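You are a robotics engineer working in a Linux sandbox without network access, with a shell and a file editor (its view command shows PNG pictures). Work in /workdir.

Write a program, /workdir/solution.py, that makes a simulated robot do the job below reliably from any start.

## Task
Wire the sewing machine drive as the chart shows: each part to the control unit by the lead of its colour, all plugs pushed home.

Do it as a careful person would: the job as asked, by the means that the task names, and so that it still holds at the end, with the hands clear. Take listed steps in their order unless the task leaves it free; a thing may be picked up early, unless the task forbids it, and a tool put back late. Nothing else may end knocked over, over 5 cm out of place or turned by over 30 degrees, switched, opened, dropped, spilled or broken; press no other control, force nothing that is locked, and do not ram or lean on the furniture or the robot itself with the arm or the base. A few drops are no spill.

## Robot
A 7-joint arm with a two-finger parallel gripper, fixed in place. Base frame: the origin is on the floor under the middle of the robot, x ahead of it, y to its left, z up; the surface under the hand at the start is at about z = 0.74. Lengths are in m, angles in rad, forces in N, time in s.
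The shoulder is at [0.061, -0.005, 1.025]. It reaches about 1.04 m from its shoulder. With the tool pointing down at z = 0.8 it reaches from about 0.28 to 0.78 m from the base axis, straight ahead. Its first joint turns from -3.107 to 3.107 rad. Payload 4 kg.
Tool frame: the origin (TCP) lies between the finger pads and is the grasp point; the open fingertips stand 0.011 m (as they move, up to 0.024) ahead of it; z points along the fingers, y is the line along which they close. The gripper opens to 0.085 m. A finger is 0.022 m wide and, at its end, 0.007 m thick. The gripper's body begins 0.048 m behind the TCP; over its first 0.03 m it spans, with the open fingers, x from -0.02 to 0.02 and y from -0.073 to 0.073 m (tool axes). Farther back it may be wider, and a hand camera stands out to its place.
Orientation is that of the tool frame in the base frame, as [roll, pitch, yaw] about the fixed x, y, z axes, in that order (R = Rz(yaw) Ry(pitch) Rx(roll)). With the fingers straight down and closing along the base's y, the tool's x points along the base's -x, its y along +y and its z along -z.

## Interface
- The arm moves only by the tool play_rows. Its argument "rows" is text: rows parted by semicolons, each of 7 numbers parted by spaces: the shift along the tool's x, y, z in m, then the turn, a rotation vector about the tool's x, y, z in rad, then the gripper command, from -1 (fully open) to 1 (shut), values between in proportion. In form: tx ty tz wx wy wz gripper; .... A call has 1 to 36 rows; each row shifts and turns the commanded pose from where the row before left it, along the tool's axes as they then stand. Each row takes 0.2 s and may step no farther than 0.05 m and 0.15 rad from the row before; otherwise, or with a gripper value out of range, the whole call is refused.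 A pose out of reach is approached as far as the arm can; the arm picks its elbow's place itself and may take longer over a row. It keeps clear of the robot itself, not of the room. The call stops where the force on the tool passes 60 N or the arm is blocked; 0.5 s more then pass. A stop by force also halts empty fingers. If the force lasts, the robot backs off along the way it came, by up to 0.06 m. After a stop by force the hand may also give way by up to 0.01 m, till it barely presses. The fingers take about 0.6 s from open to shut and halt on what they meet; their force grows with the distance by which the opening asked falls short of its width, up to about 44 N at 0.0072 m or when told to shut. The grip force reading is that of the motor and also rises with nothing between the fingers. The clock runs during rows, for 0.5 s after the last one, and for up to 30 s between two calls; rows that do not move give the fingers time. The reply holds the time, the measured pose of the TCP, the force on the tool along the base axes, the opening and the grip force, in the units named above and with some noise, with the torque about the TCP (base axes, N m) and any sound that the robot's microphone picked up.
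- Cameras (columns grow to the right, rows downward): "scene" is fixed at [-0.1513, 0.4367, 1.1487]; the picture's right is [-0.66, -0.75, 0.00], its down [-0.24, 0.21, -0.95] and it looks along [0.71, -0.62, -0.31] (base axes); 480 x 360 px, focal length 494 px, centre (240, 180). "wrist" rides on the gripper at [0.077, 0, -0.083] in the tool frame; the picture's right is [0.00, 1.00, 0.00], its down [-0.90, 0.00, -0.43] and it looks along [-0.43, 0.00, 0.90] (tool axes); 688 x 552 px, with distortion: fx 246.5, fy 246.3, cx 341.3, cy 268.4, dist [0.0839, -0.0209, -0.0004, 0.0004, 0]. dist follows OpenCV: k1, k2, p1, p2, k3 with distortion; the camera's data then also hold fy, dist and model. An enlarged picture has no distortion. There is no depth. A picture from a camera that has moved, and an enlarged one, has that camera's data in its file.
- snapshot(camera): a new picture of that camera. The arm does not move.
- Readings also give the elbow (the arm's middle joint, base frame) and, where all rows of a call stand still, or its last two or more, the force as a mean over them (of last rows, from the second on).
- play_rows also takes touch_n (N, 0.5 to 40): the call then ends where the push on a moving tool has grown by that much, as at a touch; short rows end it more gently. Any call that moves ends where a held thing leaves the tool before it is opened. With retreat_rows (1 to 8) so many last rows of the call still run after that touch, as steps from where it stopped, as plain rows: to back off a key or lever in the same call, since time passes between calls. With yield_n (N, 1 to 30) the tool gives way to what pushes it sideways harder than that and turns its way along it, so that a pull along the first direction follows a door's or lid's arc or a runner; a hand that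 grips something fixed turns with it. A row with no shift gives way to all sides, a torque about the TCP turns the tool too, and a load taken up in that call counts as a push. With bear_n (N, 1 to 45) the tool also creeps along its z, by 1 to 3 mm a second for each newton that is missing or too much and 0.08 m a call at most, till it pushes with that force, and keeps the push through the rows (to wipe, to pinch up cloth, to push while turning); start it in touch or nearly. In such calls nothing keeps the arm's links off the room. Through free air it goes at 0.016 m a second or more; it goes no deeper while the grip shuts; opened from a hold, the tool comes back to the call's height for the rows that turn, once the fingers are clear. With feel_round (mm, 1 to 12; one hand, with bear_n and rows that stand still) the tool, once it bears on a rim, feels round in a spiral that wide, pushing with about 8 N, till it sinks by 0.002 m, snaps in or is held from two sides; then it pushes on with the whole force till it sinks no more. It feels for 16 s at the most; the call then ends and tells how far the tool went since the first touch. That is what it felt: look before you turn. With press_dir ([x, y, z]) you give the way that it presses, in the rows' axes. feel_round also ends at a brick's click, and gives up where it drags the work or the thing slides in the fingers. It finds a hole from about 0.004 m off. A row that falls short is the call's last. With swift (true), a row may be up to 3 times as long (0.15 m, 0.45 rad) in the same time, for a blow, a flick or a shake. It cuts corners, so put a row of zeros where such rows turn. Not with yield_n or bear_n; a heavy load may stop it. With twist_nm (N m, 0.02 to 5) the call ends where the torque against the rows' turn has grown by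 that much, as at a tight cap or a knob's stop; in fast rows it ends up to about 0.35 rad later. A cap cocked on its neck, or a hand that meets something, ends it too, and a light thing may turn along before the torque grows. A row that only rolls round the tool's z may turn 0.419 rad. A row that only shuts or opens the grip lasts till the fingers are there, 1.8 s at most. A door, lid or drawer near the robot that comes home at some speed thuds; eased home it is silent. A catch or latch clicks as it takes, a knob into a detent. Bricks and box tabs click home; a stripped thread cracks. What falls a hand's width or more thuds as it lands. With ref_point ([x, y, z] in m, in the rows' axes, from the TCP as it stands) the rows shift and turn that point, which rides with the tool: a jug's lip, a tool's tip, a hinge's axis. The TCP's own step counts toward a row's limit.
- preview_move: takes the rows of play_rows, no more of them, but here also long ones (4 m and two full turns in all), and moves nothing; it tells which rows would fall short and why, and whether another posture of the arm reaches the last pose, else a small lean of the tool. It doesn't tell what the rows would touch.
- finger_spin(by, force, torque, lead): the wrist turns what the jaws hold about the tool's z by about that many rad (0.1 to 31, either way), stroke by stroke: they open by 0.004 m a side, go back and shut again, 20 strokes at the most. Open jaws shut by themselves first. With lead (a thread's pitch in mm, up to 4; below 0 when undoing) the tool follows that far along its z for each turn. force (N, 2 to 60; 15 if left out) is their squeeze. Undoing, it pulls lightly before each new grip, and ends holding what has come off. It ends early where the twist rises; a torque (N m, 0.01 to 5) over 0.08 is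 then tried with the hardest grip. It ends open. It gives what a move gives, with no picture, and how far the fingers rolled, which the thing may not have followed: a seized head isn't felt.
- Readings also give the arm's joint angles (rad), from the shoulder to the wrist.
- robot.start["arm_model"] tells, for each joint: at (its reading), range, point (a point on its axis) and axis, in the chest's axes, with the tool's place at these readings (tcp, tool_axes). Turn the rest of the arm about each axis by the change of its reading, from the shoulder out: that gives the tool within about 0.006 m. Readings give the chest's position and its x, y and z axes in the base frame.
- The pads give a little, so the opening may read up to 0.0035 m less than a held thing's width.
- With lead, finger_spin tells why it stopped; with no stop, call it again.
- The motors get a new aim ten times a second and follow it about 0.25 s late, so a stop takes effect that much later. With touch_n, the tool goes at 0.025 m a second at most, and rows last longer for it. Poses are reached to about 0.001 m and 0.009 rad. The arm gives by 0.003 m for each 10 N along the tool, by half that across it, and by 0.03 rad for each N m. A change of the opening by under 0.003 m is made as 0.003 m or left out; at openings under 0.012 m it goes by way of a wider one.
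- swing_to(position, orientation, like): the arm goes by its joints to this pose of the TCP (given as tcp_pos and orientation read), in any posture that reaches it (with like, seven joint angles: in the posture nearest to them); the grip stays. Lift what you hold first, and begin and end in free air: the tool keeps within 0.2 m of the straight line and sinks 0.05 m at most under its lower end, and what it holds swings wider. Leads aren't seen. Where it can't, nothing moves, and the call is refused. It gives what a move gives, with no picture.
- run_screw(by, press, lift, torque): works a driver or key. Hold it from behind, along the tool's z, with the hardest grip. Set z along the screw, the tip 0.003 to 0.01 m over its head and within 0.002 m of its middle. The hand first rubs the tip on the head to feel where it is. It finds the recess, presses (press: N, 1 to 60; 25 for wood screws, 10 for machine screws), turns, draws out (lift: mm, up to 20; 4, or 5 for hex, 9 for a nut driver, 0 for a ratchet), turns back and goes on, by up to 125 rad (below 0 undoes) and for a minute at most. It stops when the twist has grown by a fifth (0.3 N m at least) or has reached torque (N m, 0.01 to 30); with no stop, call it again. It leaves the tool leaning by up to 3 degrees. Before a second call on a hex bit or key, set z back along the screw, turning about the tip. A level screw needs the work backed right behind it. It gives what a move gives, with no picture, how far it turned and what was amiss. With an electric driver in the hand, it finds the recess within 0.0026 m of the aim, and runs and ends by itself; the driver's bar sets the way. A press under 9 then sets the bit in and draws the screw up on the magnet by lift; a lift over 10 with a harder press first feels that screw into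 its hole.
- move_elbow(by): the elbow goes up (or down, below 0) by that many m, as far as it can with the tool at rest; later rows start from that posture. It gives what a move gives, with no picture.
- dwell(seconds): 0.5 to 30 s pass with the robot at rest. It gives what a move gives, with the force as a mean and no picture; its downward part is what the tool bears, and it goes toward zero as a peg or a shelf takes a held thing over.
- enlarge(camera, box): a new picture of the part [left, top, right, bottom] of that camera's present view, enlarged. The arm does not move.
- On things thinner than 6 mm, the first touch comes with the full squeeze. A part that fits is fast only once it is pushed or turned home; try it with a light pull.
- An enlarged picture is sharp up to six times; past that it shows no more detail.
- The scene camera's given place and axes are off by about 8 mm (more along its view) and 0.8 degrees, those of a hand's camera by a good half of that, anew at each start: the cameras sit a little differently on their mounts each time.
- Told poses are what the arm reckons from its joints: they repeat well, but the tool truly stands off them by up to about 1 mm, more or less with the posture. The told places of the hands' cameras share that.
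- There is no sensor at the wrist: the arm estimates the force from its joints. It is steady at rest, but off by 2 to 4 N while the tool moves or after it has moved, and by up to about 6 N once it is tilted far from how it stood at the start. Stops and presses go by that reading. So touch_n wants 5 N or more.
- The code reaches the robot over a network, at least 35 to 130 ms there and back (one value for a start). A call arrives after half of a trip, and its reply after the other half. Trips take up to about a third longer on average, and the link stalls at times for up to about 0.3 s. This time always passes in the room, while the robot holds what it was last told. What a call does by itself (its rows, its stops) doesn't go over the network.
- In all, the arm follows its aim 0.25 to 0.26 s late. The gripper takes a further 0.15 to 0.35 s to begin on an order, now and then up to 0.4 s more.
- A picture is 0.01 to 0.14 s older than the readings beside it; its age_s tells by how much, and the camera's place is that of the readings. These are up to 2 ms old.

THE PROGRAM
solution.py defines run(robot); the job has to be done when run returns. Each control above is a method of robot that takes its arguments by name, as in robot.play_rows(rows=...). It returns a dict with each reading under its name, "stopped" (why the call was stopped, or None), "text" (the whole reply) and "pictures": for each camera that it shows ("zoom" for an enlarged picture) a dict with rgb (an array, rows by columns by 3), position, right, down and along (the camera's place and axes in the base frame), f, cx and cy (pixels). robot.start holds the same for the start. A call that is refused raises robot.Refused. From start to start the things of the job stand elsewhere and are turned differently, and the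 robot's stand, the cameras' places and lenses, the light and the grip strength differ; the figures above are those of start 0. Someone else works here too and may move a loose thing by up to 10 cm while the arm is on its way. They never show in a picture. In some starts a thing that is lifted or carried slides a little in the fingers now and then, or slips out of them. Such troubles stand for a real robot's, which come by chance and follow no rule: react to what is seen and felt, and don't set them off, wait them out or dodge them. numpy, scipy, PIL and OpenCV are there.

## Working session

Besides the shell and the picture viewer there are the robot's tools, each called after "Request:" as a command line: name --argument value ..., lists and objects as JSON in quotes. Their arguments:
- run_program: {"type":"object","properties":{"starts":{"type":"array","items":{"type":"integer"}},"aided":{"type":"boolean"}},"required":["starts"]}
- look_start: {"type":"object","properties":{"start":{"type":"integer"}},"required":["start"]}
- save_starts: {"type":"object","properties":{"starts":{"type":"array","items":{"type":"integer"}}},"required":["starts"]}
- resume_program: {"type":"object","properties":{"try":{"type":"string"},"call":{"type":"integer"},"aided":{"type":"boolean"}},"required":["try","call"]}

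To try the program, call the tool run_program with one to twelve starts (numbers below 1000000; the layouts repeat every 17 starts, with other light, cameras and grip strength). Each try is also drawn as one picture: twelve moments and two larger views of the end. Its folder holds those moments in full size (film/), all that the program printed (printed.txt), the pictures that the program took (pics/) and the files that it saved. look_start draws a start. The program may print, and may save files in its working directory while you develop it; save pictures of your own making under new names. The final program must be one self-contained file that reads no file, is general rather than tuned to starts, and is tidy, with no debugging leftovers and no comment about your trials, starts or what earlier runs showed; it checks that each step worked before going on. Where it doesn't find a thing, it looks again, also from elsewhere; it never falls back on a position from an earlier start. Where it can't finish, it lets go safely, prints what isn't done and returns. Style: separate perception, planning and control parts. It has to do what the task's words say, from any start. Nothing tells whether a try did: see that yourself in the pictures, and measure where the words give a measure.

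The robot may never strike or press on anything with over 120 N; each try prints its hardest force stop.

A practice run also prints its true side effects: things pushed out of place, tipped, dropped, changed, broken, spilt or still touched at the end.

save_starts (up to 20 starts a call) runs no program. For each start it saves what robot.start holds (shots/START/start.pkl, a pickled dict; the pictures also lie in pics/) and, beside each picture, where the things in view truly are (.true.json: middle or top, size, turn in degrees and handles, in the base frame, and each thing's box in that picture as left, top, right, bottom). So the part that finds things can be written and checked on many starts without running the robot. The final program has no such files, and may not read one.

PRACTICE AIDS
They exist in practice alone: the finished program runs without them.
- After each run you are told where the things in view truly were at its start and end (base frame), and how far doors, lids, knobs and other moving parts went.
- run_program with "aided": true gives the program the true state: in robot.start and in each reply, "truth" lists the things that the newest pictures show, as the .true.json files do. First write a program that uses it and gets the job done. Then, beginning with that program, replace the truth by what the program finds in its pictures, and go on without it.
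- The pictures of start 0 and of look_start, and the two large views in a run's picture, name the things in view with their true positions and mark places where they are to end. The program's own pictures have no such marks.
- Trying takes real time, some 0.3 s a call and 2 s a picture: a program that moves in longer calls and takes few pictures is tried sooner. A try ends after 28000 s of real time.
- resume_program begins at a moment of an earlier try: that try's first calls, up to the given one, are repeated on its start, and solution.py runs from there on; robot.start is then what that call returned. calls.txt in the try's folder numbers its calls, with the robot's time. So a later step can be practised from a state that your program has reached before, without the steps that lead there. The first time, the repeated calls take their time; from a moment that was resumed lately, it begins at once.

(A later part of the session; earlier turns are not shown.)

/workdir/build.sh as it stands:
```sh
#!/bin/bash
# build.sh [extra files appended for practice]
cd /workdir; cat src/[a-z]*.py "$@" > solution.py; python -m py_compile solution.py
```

```bash
cd /workdir; cat src/a_base.py src/d_arm.py src/e1_sockets.py; cat dev/x9.py dev/mkx.py dev/hook.py
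```

```text
"""Wires the sewing machine drive: each part to the control unit by the lead of its colour.

The hand camera does all the seeing. It is first calibrated on the socket labels. Then, lead by
lead, a plug is found, gripped, measured in the fingers, pushed home and checked.
"""
from contextlib import suppress
from dataclasses import dataclass, replace
from functools import cache, cached_property
from itertools import combinations, permutations, product

import cv2
import numpy as np
from scipy.ndimage import gaussian_filter, gaussian_filter1d, label
from scipy.optimize import least_squares
from scipy.spatial.transform import Rotation

# --------------------------------------------------------------------------------------------
# The robot and the things of the job (m, rad, N)
# --------------------------------------------------------------------------------------------

UP = np.array([0.0, 0.0, 1.0])
TABLE_Z = 0.74
FULL_OPENING, WIDE_OPENING, IDLE_OPENING = 0.085, 0.05, 0.03
SHOULDER, SHOULDER_Z = np.array([0.06, 0.0]), 1.025
HAND_LENGTH, WRIST_REACH = 0.31, (0.245, 0.725)
CAMERA_PLACE = np.array([0.077, 0.0, -0.083])
CAMERA_AXES = np.array([[0.0, 1.0, 0.0], [-0.9031, 0.0, -0.4295], [-0.4295, 0.0, 0.9031]]).T

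COLOURS = ("green", "blue", "yellow", "white", "red")
ENDS = ("unit", "part")
SOCKET_HEIGHT = 0.042
LABEL_SIZE = np.array([0.0322, 0.0262])
BODY_LENGTH, BODY_HEIGHT, CORNER_RADIUS = 0.028, 0.013, 0.002
BODY_WIDTH = {"green": 0.016, "blue": 0.013, "yellow": 0.016, "white": 0.013, "red": 0.013}
FLAT_TIPPED = ("green", "yellow")
TIP_LENGTH = {"green": 0.013, "blue": 0.014, "yellow": 0.013, "white": 0.010, "red": 0.010}
CONE_LENGTH, CONE_RADII = 0.010, (0.0045, 0.003)
HOME_GAP, MOST_GAP = 0.0007, 0.00145  # a plug that droops in its socket seems to stand out by up to the second
CABLE_WIDTH, CABLE_LENGTH = 0.0045, 0.47
PLUG_TAIL, CABLE_SPAN = 0.045, 0.38  # the points so far behind the two plugs' middles are kept within this span


class Setback(Exception):
    """A step didn't work out. The hand lets go and the table is looked at anew."""


OUT_OF_REACH = "out of reach"
TROUBLES = (Setback, ValueError, IndexError, cv2.error)  # the last three come from pictures that can't be fitted


# --------------------------------------------------------------------------------------------
# Geometry
# --------------------------------------------------------------------------------------------

def direction(heading):
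    return np.array([np.cos(heading), np.sin(heading), 0.0])


def wrap(angle, period=2 * np.pi):
    return (angle + period / 2) % period - period / 2


def turn(rotation_vector):
    return Rotation.from_rotvec(rotation_vector).as_matrix()


def turn_between(a, b):
    """The rotation vector, in the axes of a, that takes the orientation a to b."""
    return Rotation.from_matrix(a.T @ b).as_rotvec()


def azimuth(point):
    return np.arctan2(point[1] - SHOULDER[1], point[0] - SHOULDER[0])


@dataclass
class Pose:
    """A frame: its origin and its axes (as columns) in a parent frame."""
    p: np.ndarray
    R: np.ndarray

    def __matmul__(self, other):
        return Pose(self.p + self.R @ other.p, self.R @ other.R)

    def inverse(self):
        return Pose(-self.R.T @ self.p, self.R.T)

    def to_parent(self, points):
        return self.p + np.asarray(points) @ self.R.T

    def to_local(self, points):
        return (np.asarray(points) - self.p) @ self.R

    def shifted(self, shift):
        return Pose(self.p + shift, self.R)

    def nudged(self, change):
        """Shifted and turned along its own axes by a vector of six."""
        return self @ Pose(change[:3], turn(change[3:6]))

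    @property
    def heading(self):
        return np.arctan2(self.R[1, 0], self.R[0, 0])

    @property
    def roll(self):
        return np.arctan2(self.R[2, 1], self.R[2, 2])

    def reversed(self):
        return Pose(self.p, self.R @ turn(UP * np.pi))

    def rolled(self, angle):
        return Pose(self.p, self.R @ turn([angle, 0, 0]))


def level_pose(point, heading):
    return Pose(np.array(point, float), turn(UP * heading))


def tool_axes(heading, lean=0.0, roll=0.0):
    """Fingers down and leaning towards the heading, with the camera behind them."""
    return turn(UP * heading) @ turn([roll, 0, 0]) @ turn([0, np.pi - lean, 0])


def ramp(values, low, high):
    return np.clip((values - low) / (high - low), 0, 1)


def winding(heading, point):
    """How far the wrist is from the middle of its range when the tool has this heading at this point."""
    return wrap(heading - azimuth(point) - np.radians(25))


def heading_and_tilt(pose):
    """Splits a tool pose into the heading that the wrist has wound to and the tilt after it."""
    upright = pose.R @ tool_axes(0).T
    _, _, z, w = Rotation.from_matrix(upright).as_quat()
    heading = azimuth(pose.p) + np.radians(25) + winding(2 * np.arctan2(z, w), pose.p)
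    return heading, turn_between(turn(UP * heading), upright)


def steps_between(start, end, stride):
    """Poses on the straight way to the end; the wrist takes the way round that it is able to."""
    (h0, t0), (h1, t1) = heading_and_tilt(start), heading_and_tilt(end)
    angle = np.hypot(h1 - h0, np.linalg.norm(t1 - t0))
    count = max(1, int(np.ceil(max(np.linalg.norm(end.p - start.p) / stride, angle / 0.13))))
    return [Pose(start.p + s * (end.p - start.p),
                 turn(UP * (h0 + s * (h1 - h0))) @ turn(t0 + s * (t1 - t0)) @ tool_axes(0))
            for s in np.arange(1, count + 1) / count]


# --------------------------------------------------------------------------------------------
# Control: the arm and its camera
# --------------------------------------------------------------------------------------------

class Arm:
    """Moves the tool to poses in the base frame. Rows are reckoned from the measured pose."""

    def __init__(self, robot):
        self.robot = robot
        self.reading = robot.start
        self.opening = FULL_OPENING
        self.snaps = 0

    @property
    def pose(self):
        axes = Rotation.from_euler("xyz", self.reading["orientation"]).as_matrix()
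        return Pose(np.array(self.reading["tcp_pos"], float), axes)

    @property
    def force(self):
        return np.array(self.reading.get("mean force", self.reading["ft_force"]), float)

    @property
    def width(self):
        return self.reading["grip_width"]

    def _rows(self, poses):
        rows, last = [], self.pose
        jaws = 1 - 2 * self.opening / FULL_OPENING
        for pose in poses:
            row = [*last.to_local(pose.p), *turn_between(last.R, pose.R), jaws]
            rows.append(" ".join(f"{value:.6f}" for value in row))
            last = pose
        return "; ".join(rows)

    def _path(self, waypoints, stride):
        poses = [self.pose]
        for waypoint in waypoints:
            poses += steps_between(poses[-1], waypoint, stride)
        return poses[1:]

    def reaches(self, *waypoints):
        poses = self._path(waypoints, 0.045)
        keep = np.unique(np.linspace(0, len(poses) - 1, 12).round().astype(int))
        return "would fall short" not in self.robot.preview_move(rows=self._rows([poses[i] for i in keep]))

    def move(self, *waypoints, stride=0.04, rest=0, **options):
        """Goes through the waypoints. Returns why it stopped early, or None."""
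        poses = self._path(waypoints, stride)
        poses += poses[-1:] * rest
        for first in range(0, len(poses), 36):
            part = poses[first:first + 36]
            self.reading = self.robot.play_rows(rows=self._rows(part), **options)
            self.snaps += "snap" in self.reading["text"].partition("heard:")[2].split("\n")[0]
            reason = self.reading["stopped"] or (OUT_OF_REACH in self.reading["text"] and OUT_OF_REACH)
            if reason:
                log("     stop:", reason[:70], ";", "" if "as was asked" in reason and "touch_n" in options and options["touch_n"] < 9 else (self.reading["joint angles"], self.reading["tcp_pos"], self.reading["orientation"], self.reading["ft_force"], self.width))
                return reason
        return None

    def arrive(self, tool):
        """A short, gentle move that is repeated until the tool stands just there."""
        for _ in range(3):
            reason = self.move(tool, stride=0.01, rest=1, touch_n=12)
            if reason or np.linalg.norm(self.pose.p - tool.p) < 0.0005:
                break
        return reason

    def feel_in(self, way):
        """Bears on what lies this way and feels round for a hole."""
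        self.move(self.pose, rest=2, bear_n=12, press_dir=(way @ self.pose.R).tolist(), feel_round=4)

    def push(self, way, unloaded, most_force, most_travel):
        """Pushes step by step up to the force, or until the wrist gives way, and eases off. Returns the last force.

        Each step also takes back what the load has bent the tool off its line. Once a snap is
        heard, a little more force than it took is enough.
        """
        start, snaps, asked, forces, travels = self.pose, self.snaps, np.zeros(6), [0, 0], [0, 0]
        while forces[-1] < most_force and travels[-1] < most_travel and len(forces) < 24:
            stride = 0.004 if forces[-1] < 30 else 0.0028
            aim = start.p + (travels[-1] + stride) * way + 0.2 * stride * ramp(forces[-1], 10, 20) * UP
            step = np.append(aim - self.pose.p, 0.8 * self.pose.R @ turn_between(self.pose.R, start.R))
            asked += step
            if self.move(Pose(self.pose.p + step[:3], turn(step[3:]) @ self.pose.R), rest=2):
                return forces[-1]
            if self.snaps > snaps:
                most_force, snaps = min(most_force, max(forces) + 14), np.inf
            forces.append(-(self.force - unloaded) @ way)
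            travels.append((self.pose.p - start.p) @ way)
            if forces[-1] > 15 and forces[-1] - forces[-3] < 2.5 and travels[-1] - travels[-3] < 0.0012:
                break
        log("       push", *["%.1f:%.0f" % (t * 1000, f) for t, f in zip(travels[2:], forces[2:])], "/", ((self.pose.p - start.p) * 1000).round(1)[2], self.reading["joint angles"])
        eased = Pose(self.pose.p + travels[-1] * way - asked[:3], turn(-asked[3:]) @ self.pose.R)
        self.move(eased, stride=0.01, rest=1)
        return forces[-1]

    def set_opening(self, opening):
        self.opening = opening
        self.reading = self.robot.play_rows(rows=self._rows([self.pose]))

    def _swing(self, joints):
        start = self.robot.start
        model = start["arm_model"]
        pose = Pose(np.array(model["tcp"]), np.array(model["tool_axes"]).T)
        for point, axis, at, angle in reversed(list(zip(model["point"], model["axis"], model["at"], joints))):
            rotation = turn(np.array(axis) * (angle - at))
            pose = Pose(point + rotation @ (pose.p - point), rotation @ pose.R)
        pose = Pose(np.array(start["chest position"]), np.array(start["chest axes"]).T) @ pose
        self.reading = self.robot.swing_to(
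            position=pose.p.tolist(), orientation=Rotation.from_matrix(pose.R).as_euler("xyz").tolist(),
            like=[float(angle) for angle in joints])

    @property
    def cramped(self):
        """Whether the wrist has turned over or the elbow has wandered, so that reach is lost."""
        joints = self.reading["joint angles"]
        return joints[5] > 0 or joints[2] < -1.35

    def take_posture(self, bearing):
        """Takes the posture whose last joint is mid-range while the tool heads away from the robot.

        The wrist is turned over while it is straight, high above the table.
        """
        self.move(Pose(np.append(self.pose.p[:2], max(self.pose.p[2], 1.05)), self.pose.R),
                  Pose(np.append(SHOULDER, 1.09) + 0.36 * direction(bearing), self.pose.R))
        joints = self.reading["joint angles"]
        posture = [-bearing - 0.48, 0.27, -1.14, 1.57, -2.9, -1.46, -0.26]
        if joints[5] > 0:
            self._swing([*joints[:5], 0.1, joints[6]])
            self._swing([*posture[:5], -0.1, posture[6]])
        self._swing(posture)


class Eye:
    """Takes enlarged pictures with the hand's camera."""

    def __init__(self, arm):
        self.arm = arm
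        self.mount = np.zeros(6)

    def enlarge(self, box):
        reply = self.arm.robot.enlarge(camera="wrist", box=[int(round(edge)) for edge in box])
        return View(reply["pictures"]["zoom"], self.mount)

    def look_at(self, points):
        """A picture that is just large enough to show the points."""
        lens = self.arm.robot.start["pictures"]["wrist"]
        local = (self.arm.pose @ Pose(CAMERA_PLACE, CAMERA_AXES).nudged(self.mount)).to_local(points)
        flat = local[:, :2] / np.maximum(local[:, 2:], 0.02)
        radius = np.minimum((flat ** 2).sum(1, keepdims=True), 2.5)
        pixels = flat * (1 + 0.0839 * radius - 0.0209 * radius ** 2) * lens["f"] + [lens["cx"], lens["cy"]]
        size = np.array(lens["rgb"].shape[1::-1])
        low, high = np.clip(pixels.min(0), 0, size), np.clip(pixels.max(0), 0, size)
        half = size / 2 * np.clip(np.max((high - low) / size), 1 / 6, 1)
        middle = np.clip((low + high) / 2, half, size - half)
        return self.enlarge([*(middle - half), *(middle + half)])


# --------------------------------------------------------------------------------------------
# The job
# --------------------------------------------------------------------------------------------

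def box_corners(pose, half):
    return pose.to_parent(CORNERS * half)


def find_row(arm, eye):
    """Calibrates the camera on the control unit. Returns the row's frame and the unit's sockets."""
    for bearing in (0.2, -0.4, 0.8, -1.0, 1.4, 0.0, 0.5):
        arm.move(Pose(np.append(arm.pose.p[:2], 1.06), arm.pose.R),
                 Pose(np.append(SHOULDER, 1.06) + 0.38 * direction(bearing), tool_axes(bearing, 0.42)), rest=1)
        face = find_control_unit([eye.enlarge([0, 40, 400, 360]), eye.enlarge([288, 40, 688, 360])])
        if face is None:
            continue
        views = []
        for heading, lean, roll, distance in CALIBRATION_VIEWS:
            axes = tool_axes(face.heading + np.radians(heading), np.radians(lean), np.radians(roll))
            tool = viewpoint(face.p, axes, distance, 0.05)
            if arm.reaches(tool) and not arm.move(tool, rest=2):
                views.append(eye.look_at(box_corners(face, [0, 0.125, 0.035])))
        result = calibrate(views, face)
        if result:
            eye.mount, sockets = result
            middle = np.mean([socket.p for socket in sockets.values()], 0)
            return level_pose([*middle[:2], TABLE_Z], sockets["red"].heading), sockets
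    raise Setback("the control unit wasn't found")


def find_parts(arm, eye, row):
    """The rough poses of the parts' sockets, left and right of the control unit."""
    parts = {}
    for distance, sides in ((0.3, (0.26, -0.27)), (0.24, (-0.4, -0.2, 0.2, 0.4, 0.55, -0.55))):
        for side in sides:
            face = Pose(row.to_parent([0, side, SOCKET_HEIGHT]), row.R)
            tool = viewpoint(face.p, tool_axes(row.heading, np.radians(20)), distance, 0.1)
            if len(parts) == len(COLOURS) or not arm.reaches(tool) or arm.move(tool, rest=1):
                continue
            for colour, label in scan_face(eye.look_at(box_corners(face, [0, 0.19, 0.03])), face, 0.17):
                if abs(row.to_local(label.p)[1]) > 0.12:
                    parts.setdefault(colour, label)
    return parts


def measure_sockets(arm, eye, row, rough):
    """Looks at each socket from close by, one after another along the row."""
    exact = {}
    for key, socket in sorted(rough.items(), key=lambda item: row.to_local(item[1].p)[1]):
        for shift in ([0, 0, 0], [-0.02, 0, 0.03], [-0.04, 0, 0.01]):
            arm.move(socket_viewpoint(socket).shifted(row.R @ shift), rest=3)
            found = measure_socket(eye.look_at(box_corners(socket, [0, 0.03, 0.028])), socket, key[0])
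            if found is not None:
                exact[key] = found
                break
    return exact


def find_sockets(arm, eye):
    """The row's frame and the sockets of all leads that have both, by colour and end."""
    row, unit = find_row(arm, eye)
    sockets = {}
    for _ in range(3):
        ends = {"unit": unit, "part": find_parts(arm, eye, row)}
        rough = {(colour, end): socket for end in ends for colour, socket in ends[end].items()}
        sockets |= measure_sockets(arm, eye, row, {key: rough[key] for key in rough if key not in sockets})
        if len(sockets) == 2 * len(COLOURS):
            break
    return row, {key: sockets[key] for key in sockets if all((key[0], end) in sockets for end in ends)}
def run(robot):
    arm, eye, w = setup(robot)
    for key in SOCKETS:
        if key[0] in DONE:
            w.filled[key] = SOCKETS[key]
    w.survey()
    w.attempt(w.secure, KEY)
    print(w.home, w.pulls[KEY])
    w.survey()
# mkx.py RUN FILE : builds solution.py = sources + hook + saved sockets of RUN + FILE
import sys,pickle,subprocess,numpy as np
run,f=sys.argv[1:3]
m,r,ex=pickle.load(open(f'/workdir/runs/{run}/row.pkl','rb'))
L=lambda a:'np.array(%r)'%(np.asarray(a).tolist(),)
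lens=pickle.load(open('/workdir/shots/%s/start.pkl'%(int(run.split('start')[1]) if int(run.split('start')[1])<37 else 0),'rb'))['pictures']['wrist']
s='\nMOUNT=%s\nROW=Pose(%s,%s)\nSOCKETS={%s}\n'%(L(m),L(r[0]),L(r[1]),','.join('%r:Pose(%s,%s)'%(k,L(v[0]),L(v[1])) for k,v in ex.items()))
s+='''
def setup(robot):
    arm=Arm(robot); eye=Eye(arm); eye.mount=MOUNT
    if "wrist" not in robot.start.get("pictures",{}):
        robot.start.setdefault("pictures",{})["wrist"]=dict(f=%r,cx=%r,cy=%r,rgb=np.zeros((552,688,3)))
    arm.opening = 0.0 if arm.reading["grip_force"]>15 else arm.width
    return arm,eye,Wiring(arm,eye,ROW,SOCKETS)
'''%(float(lens['f']),float(lens['cx']),float(lens['cy']))
open('/tmp/_x.py','w').write(s+' '.join('%s;'%a for a in sys.argv[3:])+'\n')
subprocess.run(['/workdir/build.sh','dev/hook.py','/tmp/_x.py',f])


import builtins, pickle, time, traceback
_log = open("log.txt", "w", buffering=1)
def log(*a):
    np.set_printoptions(suppress=True, linewidth=220, precision=4)
    builtins.print(*a, file=_log)
_n = [0, 0]
def keep(s):
    im = np.where(s.bare[..., None], np.uint8([60, 80, 100]), np.uint8([0, 0, 0]))
    for c, k in dict(white=(255, 255, 255), green=(0, 200, 0), blue=(255, 120, 40), yellow=(0, 230, 230), red=(40, 40, 255)).items():
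        im[s.leads[c]] = k
    for ps in s.plugs.values():
        for p in ps:
            q = [((s.row.to_local(p.to_parent([x, 0, 0]))[:2] - [s.DEPTHS[0], s.SIDES[0]]) * 1000)[::-1].astype(int).tolist() for x in (-0.01, 0.035)]
            cv2.arrowedLine(im, q[0], q[1], (255, 0, 255), 2)
    cv2.imwrite("map%02d.png" % _n[0], im[::-1, ::-1]); log("   map", _n[0]); _n[0] += 1
_enlarge = Eye.enlarge
_joints = open("joints.txt", "w", buffering=1)
def _enl(self, box):
    builtins.print(_n[1], *self.arm.reading["joint angles"], file=_joints)
    log("      [pic %d]" % _n[1]); _n[1] += 1
    return _enlarge(self, box)
Eye.enlarge = _enl
```

Request:
resume_program --try "041_start73" --call 562

```text
start 73: the program ran to its end; ended at 1461 s after 217 calls; force stops 2, the hardest at 72 N; side effects: none; picture: runs/042_start73/film.png
truly, at the start (base frame, m): green lead middle [0.646, 0.095, 0.744]; green plug middle [0.532, 0.175, 0.746], turned 46.0 degrees; green plug middle [0.559, 0.209, 0.746], turned 45.0 degrees; blue lead middle [0.551, 0.103, 0.743]; blue plug middle [0.421, 0.163, 0.746], turned 58.0 degrees; blue plug middle [0.447, 0.197, 0.746], turned 50.0 degrees; yellow lead middle [0.34, 0.475, 0.743]; yellow plug middle [0.388, 0.342, 0.746], turned -151.0 degrees; yellow plug middle [0.428, 0.364, 0.746], turned -151.0 degrees; white lead middle [0.322, 0.598, 0.743]; white plug middle [0.38, 0.488, 0.746], turned -168.0 degrees; white plug middle [0.425, 0.498, 0.746], turned -168.0 degrees; red lead middle [0.593, 0.32, 0.743]; red plug middle [0.479, 0.389, 0.746], turned 61.0 degrees; red plug middle [0.501, 0.429, 0.746], turned 61.0 degrees
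truly, at the end (base frame, m): green lead middle [0.382, 0.516, 0.796]; green plug middle [0.287, 0.647, 0.782], turned 137.0 degrees; green plug middle [0.464, 0.469, 0.782], turned -43.0 degrees; blue lead middle [0.531, 0.073, 0.743]; blue plug middle [0.42, 0.159, 0.746], turned 49.0 degrees; blue plug middle [0.43, 0.17, 0.746], turned 50.0 degrees; yellow lead middle [0.498, 0.25, 0.763]; yellow plug middle [0.647, 0.287, 0.782], turned -45.0 degrees; yellow plug middle [0.523, 0.411, 0.783], turned -46.0 degrees; white lead middle [0.595, 0.185, 0.764]; white plug middle [0.78, 0.152, 0.782], turned -47.0 degrees; white plug middle [0.552, 0.38, 0.782], turned -45.0 degrees; red lead middle [0.576, 0.324, 0.783]; red plug middle [0.581, 0.35, 0.781], turned -46.0 degrees; red plug middle [0.715, 0.215, 0.782], turned -49.0 degrees
{('white', 'unit'): np.float64(0.0006257665880696183)} 2
```

```bash
cd /workdir; grep -v '\[pic' runs/042_start73/log.txt | cut -c1-260; cat runs/042_start73/printed.txt
```

```text
survey t=1102 b[(-263,-107,93),(-247,-104,107)] [0.885, 0.778, -0.88, 1.117, -2.569, -1.485, -0.867]
   map 0
   gap 0 0.95 [-2.3 ] [-2.3  0.2  0.5] roll 0
     stop: stopped in row 3: the force on the tool passed its limit at 72 N (the  ; ([-0.108, 1.232, -1.002, 2.168, -0.428, -0.895, -1.929], [0.521, 0.3515, 0.7853], [3.131, 0.871, -2.365], [-0.3, -5.0, 3.0], 0.0072)
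     behind 0.0072 [-0.1  1.4 -1.5] [-48.   2.   1.] 
   gap 0 0.95 [-3.1 ] [-3.1  1.2  0.6] roll 5
     stop: stopped in row 3: the force on the tool passed its limit at 60 N (the  ; ([-0.157, 1.346, -1.332, 2.007, -1.021, -0.988, -1.328], [0.5227, 0.3532, 0.7899], [3.123, 0.651, -2.374], [-2.8, -5.0, 4.8], 0.0076)
     behind 0.0076 [ 1.5  1.4 -1.6] [-34.   2.   2.] 
   gap 0 0.94 [-2.8 ] [-2.8  0.7  0.6] roll 6
       push -0.1:8 0.3:17 1.6:21 2.3:27 2.5:32 2.5:32 2.7:32 / -1.2 [0.077, 1.197, -1.208, 1.895, -1.222, -1.14, -1.265]
     behind 0.0076 [ 1.6  0.8 -0.4] [-5.  2.  0.] 
   gap 0 0.93 [-2.1 ] [-2.1  0.7  0.5] roll 2
       push 0.1:10 0.2:17 0.9:25 1.2:32 2.9:35 3.1:40 3.5:46 3.7:49 / -0.3 [-0.244, 1.365, -1.384, 1.81, -1.489, -0.81, -0.93]
     behind 0.0076 [ 1.8  1.4 -2.2] [-6.  3.  0.] 
   gap 0 0.93 [-2.4 ] [-2.4  0.3  0.6] roll -0
   RESULT ('white', 'unit') 2.4
   PULL
   grasp cost 0 direct True open 27 tilt [  0. -15.   0.] down [-3. -0.  2.] [-0.  -0.5  0.6]
   width 13.1
   held 0.52 slide 1.2 side -0.5 pitch 3 roll 0 | -0.002 0.0 0.021 -0.0 -2.8798 -0.0
     stop: stopped in row 4: the force on the tool changed by as much as was aske ; 
     touch [-9.  -0.2  0.4] [1. 0. 3.] 
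     feel [-1.8 -1.4  3.1] [-8.  3.  1.] 
       push 0.1:16 0.4:26 1.8:31 2.0:35 2.1:35 2.2:36 / -0.1 [0.066, 1.255, -1.302, 1.401, -1.848, -1.182, -0.62]
     pushed [ 0.2 -0.8  2.8] [-10.   2.   1.] 
   POSTURE
   gap 0 0.95 [-2.0 ] [-2.   0.7  0.4] roll 5
       push 0.2:8 0.7:15 1.4:21 1.6:29 1.8:35 1.9:39 2.0:40 2.3:40 / -1.9 [-0.131, 1.281, -1.066, 2.155, -0.487, -0.923, -1.829]
     behind 0.0068 [ 0.4  1.2 -2.3] [-2.  1. -0.] 
   gap 0 0.97 [-3.0 ] [-3.   1.4  0.9] roll 10
       push 0.1:8 0.4:15 0.8:20 1.0:24 1.3:29 1.9:37 2.1:43 2.0:47 2.1:53 / -0.8 [0.037, 0.977, -0.834, 2.014, -0.866, -0.534, -1.775]
     behind 0.0076 [ 1.6  1.6 -0.7] [-2.  1. -0.] 
   gap 0 0.95 [-2.6 ] [-2.6  1.1  0.7] roll 11
       push -0.0:7 -0.1:13 -0.0:18 0.2:25 0.6:30 0.8:35 1.1:41 1.3:43 1.4:47 1.6:52 / -1.0 [0.698, 0.75, -0.089, 1.922, -1.328, -0.258, -1.644]
     behind 0.008 [ 1.2  0.6 -1.2] [-1.  2. -2.] 
   gap 0 0.95 [-2.3 ] [-2.3  0.8  0.5] roll 13
   RESULT ('white', 'unit') 2.3
   PULL
   grasp cost 0 direct True open 27 tilt [ -0. -15.  -0.] down [ 2. -1.  2.] [ 0.1 -0.2 -0.1]
   width 13.1
   held 0.54 slide -0.1 side -0.5 pitch 1 roll 0 | -0.002 0.0 0.021 -0.0 -2.8798 -0.0
     stop: stopped in row 8: the force on the tool changed by as much as was aske ; 
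     touch [-6.   0.5 -0.4] [-7. -1.  1.] 
       push 0.4:8 2.1:13 4.3:15 5.9:19 7.0:26 6.9:31 / 0.3 [0.276, 0.93, -0.661, 1.489, -2.358, -0.705, -0.429]
     pushed [ 0.7  0.2 -0.3] [-1. -0. -1.] SNAP
     stop: stopped in row 5: the force on the tool changed by as much as was aske ; ([0.229, 0.841, -0.723, 1.518, -2.403, -0.782, -0.403], [0.5348, 0.3627, 0.8479], [-3.136, 0.255, -2.351], [1.6, -2.0, -5.4], 0.0296)
   UNHOOK [ 1.6 -2.  -5.4]
   gap 0 0.94 [-0.6 ] [-0.6  0.   0.5] roll 0
   RESULT ('white', 'unit') 0.6
survey t=1460 b[(-263,-107,94),(-249,-106,96)] [0.901, 0.757, -0.82, 1.126, -2.613, -1.461, -0.84]
   map 1
{('white', 'unit'): np.float64(0.0006257665880696183)} 2
```

View /workdir/runs/042_start73/film.png

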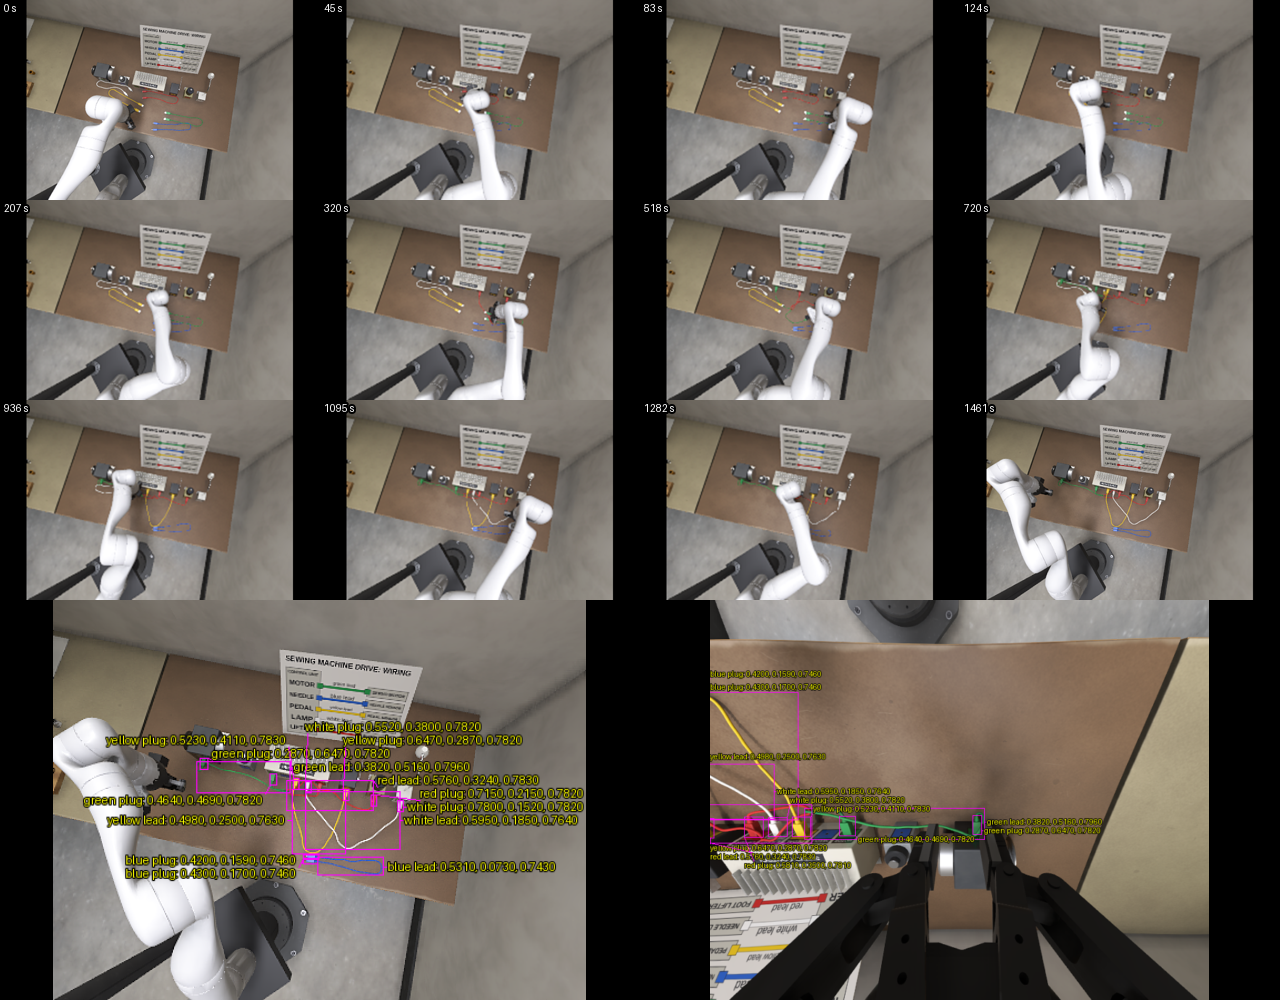

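```bash
cd /workdir; python dev/mkx.py 041_start84 dev/x9.py "DONE=('red','white','green')" "KEY=('green','unit')"; sed -n 655,660p runs/041_start84/calls.txt | cut -c1-150
```

```text
655 1237.3 s play_rows
656 1240.7 s play_rows
657 1242.3 s play_rows
658 1242.3 s enlarge
659 1242.6 s preview_move
660 1246.9 s play_rows
```

Request:
resume_program --try "041_start84" --call 658

```text
start 84: the program ran to its end; ended at 1314 s after 41 calls; force stops 0; side effects: none; picture: runs/043_start84/film.png
truly, at the start (base frame, m): green lead middle [0.655, 0.118, 0.743]; green plug middle [0.559, 0.222, 0.746], turned 33.0 degrees; green plug middle [0.597, 0.248, 0.746], turned 33.0 degrees; blue lead middle [0.534, 0.147, 0.743]; blue plug middle [0.407, 0.179, 0.746], turned 85.0 degrees; blue plug middle [0.412, 0.225, 0.746], turned 85.0 degrees; yellow lead middle [0.299, 0.424, 0.743]; yellow plug middle [0.358, 0.295, 0.746], turned -146.0 degrees; yellow plug middle [0.396, 0.322, 0.746], turned -146.0 degrees; white lead middle [0.286, 0.549, 0.743]; white plug middle [0.399, 0.475, 0.746], turned -113.0 degrees; white plug middle [0.421, 0.502, 0.746], turned -114.0 degrees; red lead middle [0.602, 0.212, 0.744]; red plug middle [0.498, 0.299, 0.746], turned 43.0 degrees; red plug middle [0.531, 0.331, 0.746], turned 43.0 degrees
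truly, at the end (base frame, m): green lead middle [0.334, 0.533, 0.768]; green plug middle [0.251, 0.682, 0.782], turned -44.0 degrees; green plug middle [0.429, 0.505, 0.782], turned 135.0 degrees; blue lead middle [0.54, 0.139, 0.743]; blue plug middle [0.407, 0.18, 0.746], turned 77.0 degrees; blue plug middle [0.471, 0.279, 0.746], turned 49.0 degrees; yellow lead middle [0.289, 0.418, 0.743]; yellow plug middle [0.358, 0.295, 0.746], turned -146.0 degrees; yellow plug middle [0.394, 0.324, 0.746], turned -139.0 degrees; white lead middle [0.554, 0.226, 0.765]; white plug middle [0.745, 0.187, 0.782], turned -46.0 degrees; white plug middle [0.517, 0.415, 0.782], turned -45.0 degrees; red lead middle [0.506, 0.253, 0.759]; red plug middle [0.546, 0.385, 0.782], turned -45.0 degrees; red plug middle [0.681, 0.25, 0.782], turned -47.0 degrees
{('green', 'unit'): np.float64(-5.378427581394288e-05)} 0
```

```bash
cd /workdir; grep -v '\[pic' runs/043_start84/log.txt | cut -c1-260; cat runs/043_start84/printed.txt; ./build.sh dev/hook.py; cp -r src src_044; wc -l solution.py
```

```text
survey t=1252 b[(-256,-131,122),(-142,-107,95)] y[(-164,-18,-94),(-210,-12,-102)] [-0.077, 0.763, -0.737, 1.07, -2.658, -1.461, 0.236]
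   map 0
   gap 0 0.38 [-1.8 ] [-1.1  0.2  0.1] roll 1
     behind 0.0161 [ 0.1 -0.7  0.2] [-0.  0.  0.] 
   gap 0 0.38 [-1.9 ] [-1.  -0.1  0.1] roll 1
       push 0.0:8 -0.1:14 2.5:17 2.6:21 2.9:27 3.0:34 / -0.7 [0.707, 0.834, -0.459, 2.004, -0.913, -0.524, -2.283]
     behind 0.0072 [ 2.8  0.1 -1.3] [-1. -2. -2.] SNAP
   gap 0 0.43 [0.1 ] [0.1 0.1 0.1] roll 0
   RESULT ('green', 'unit') -0.1
survey t=1314 b[(-256,-131,122),(-142,-108,95)] y[(-165,-18,-94),(-210,-13,-101)] [-0.127, 0.805, -0.885, 1.068, -2.55, -1.499, 0.168]
   map 1
{('green', 'unit'): np.float64(-5.378427581394288e-05)} 0
1942 solution.py
```

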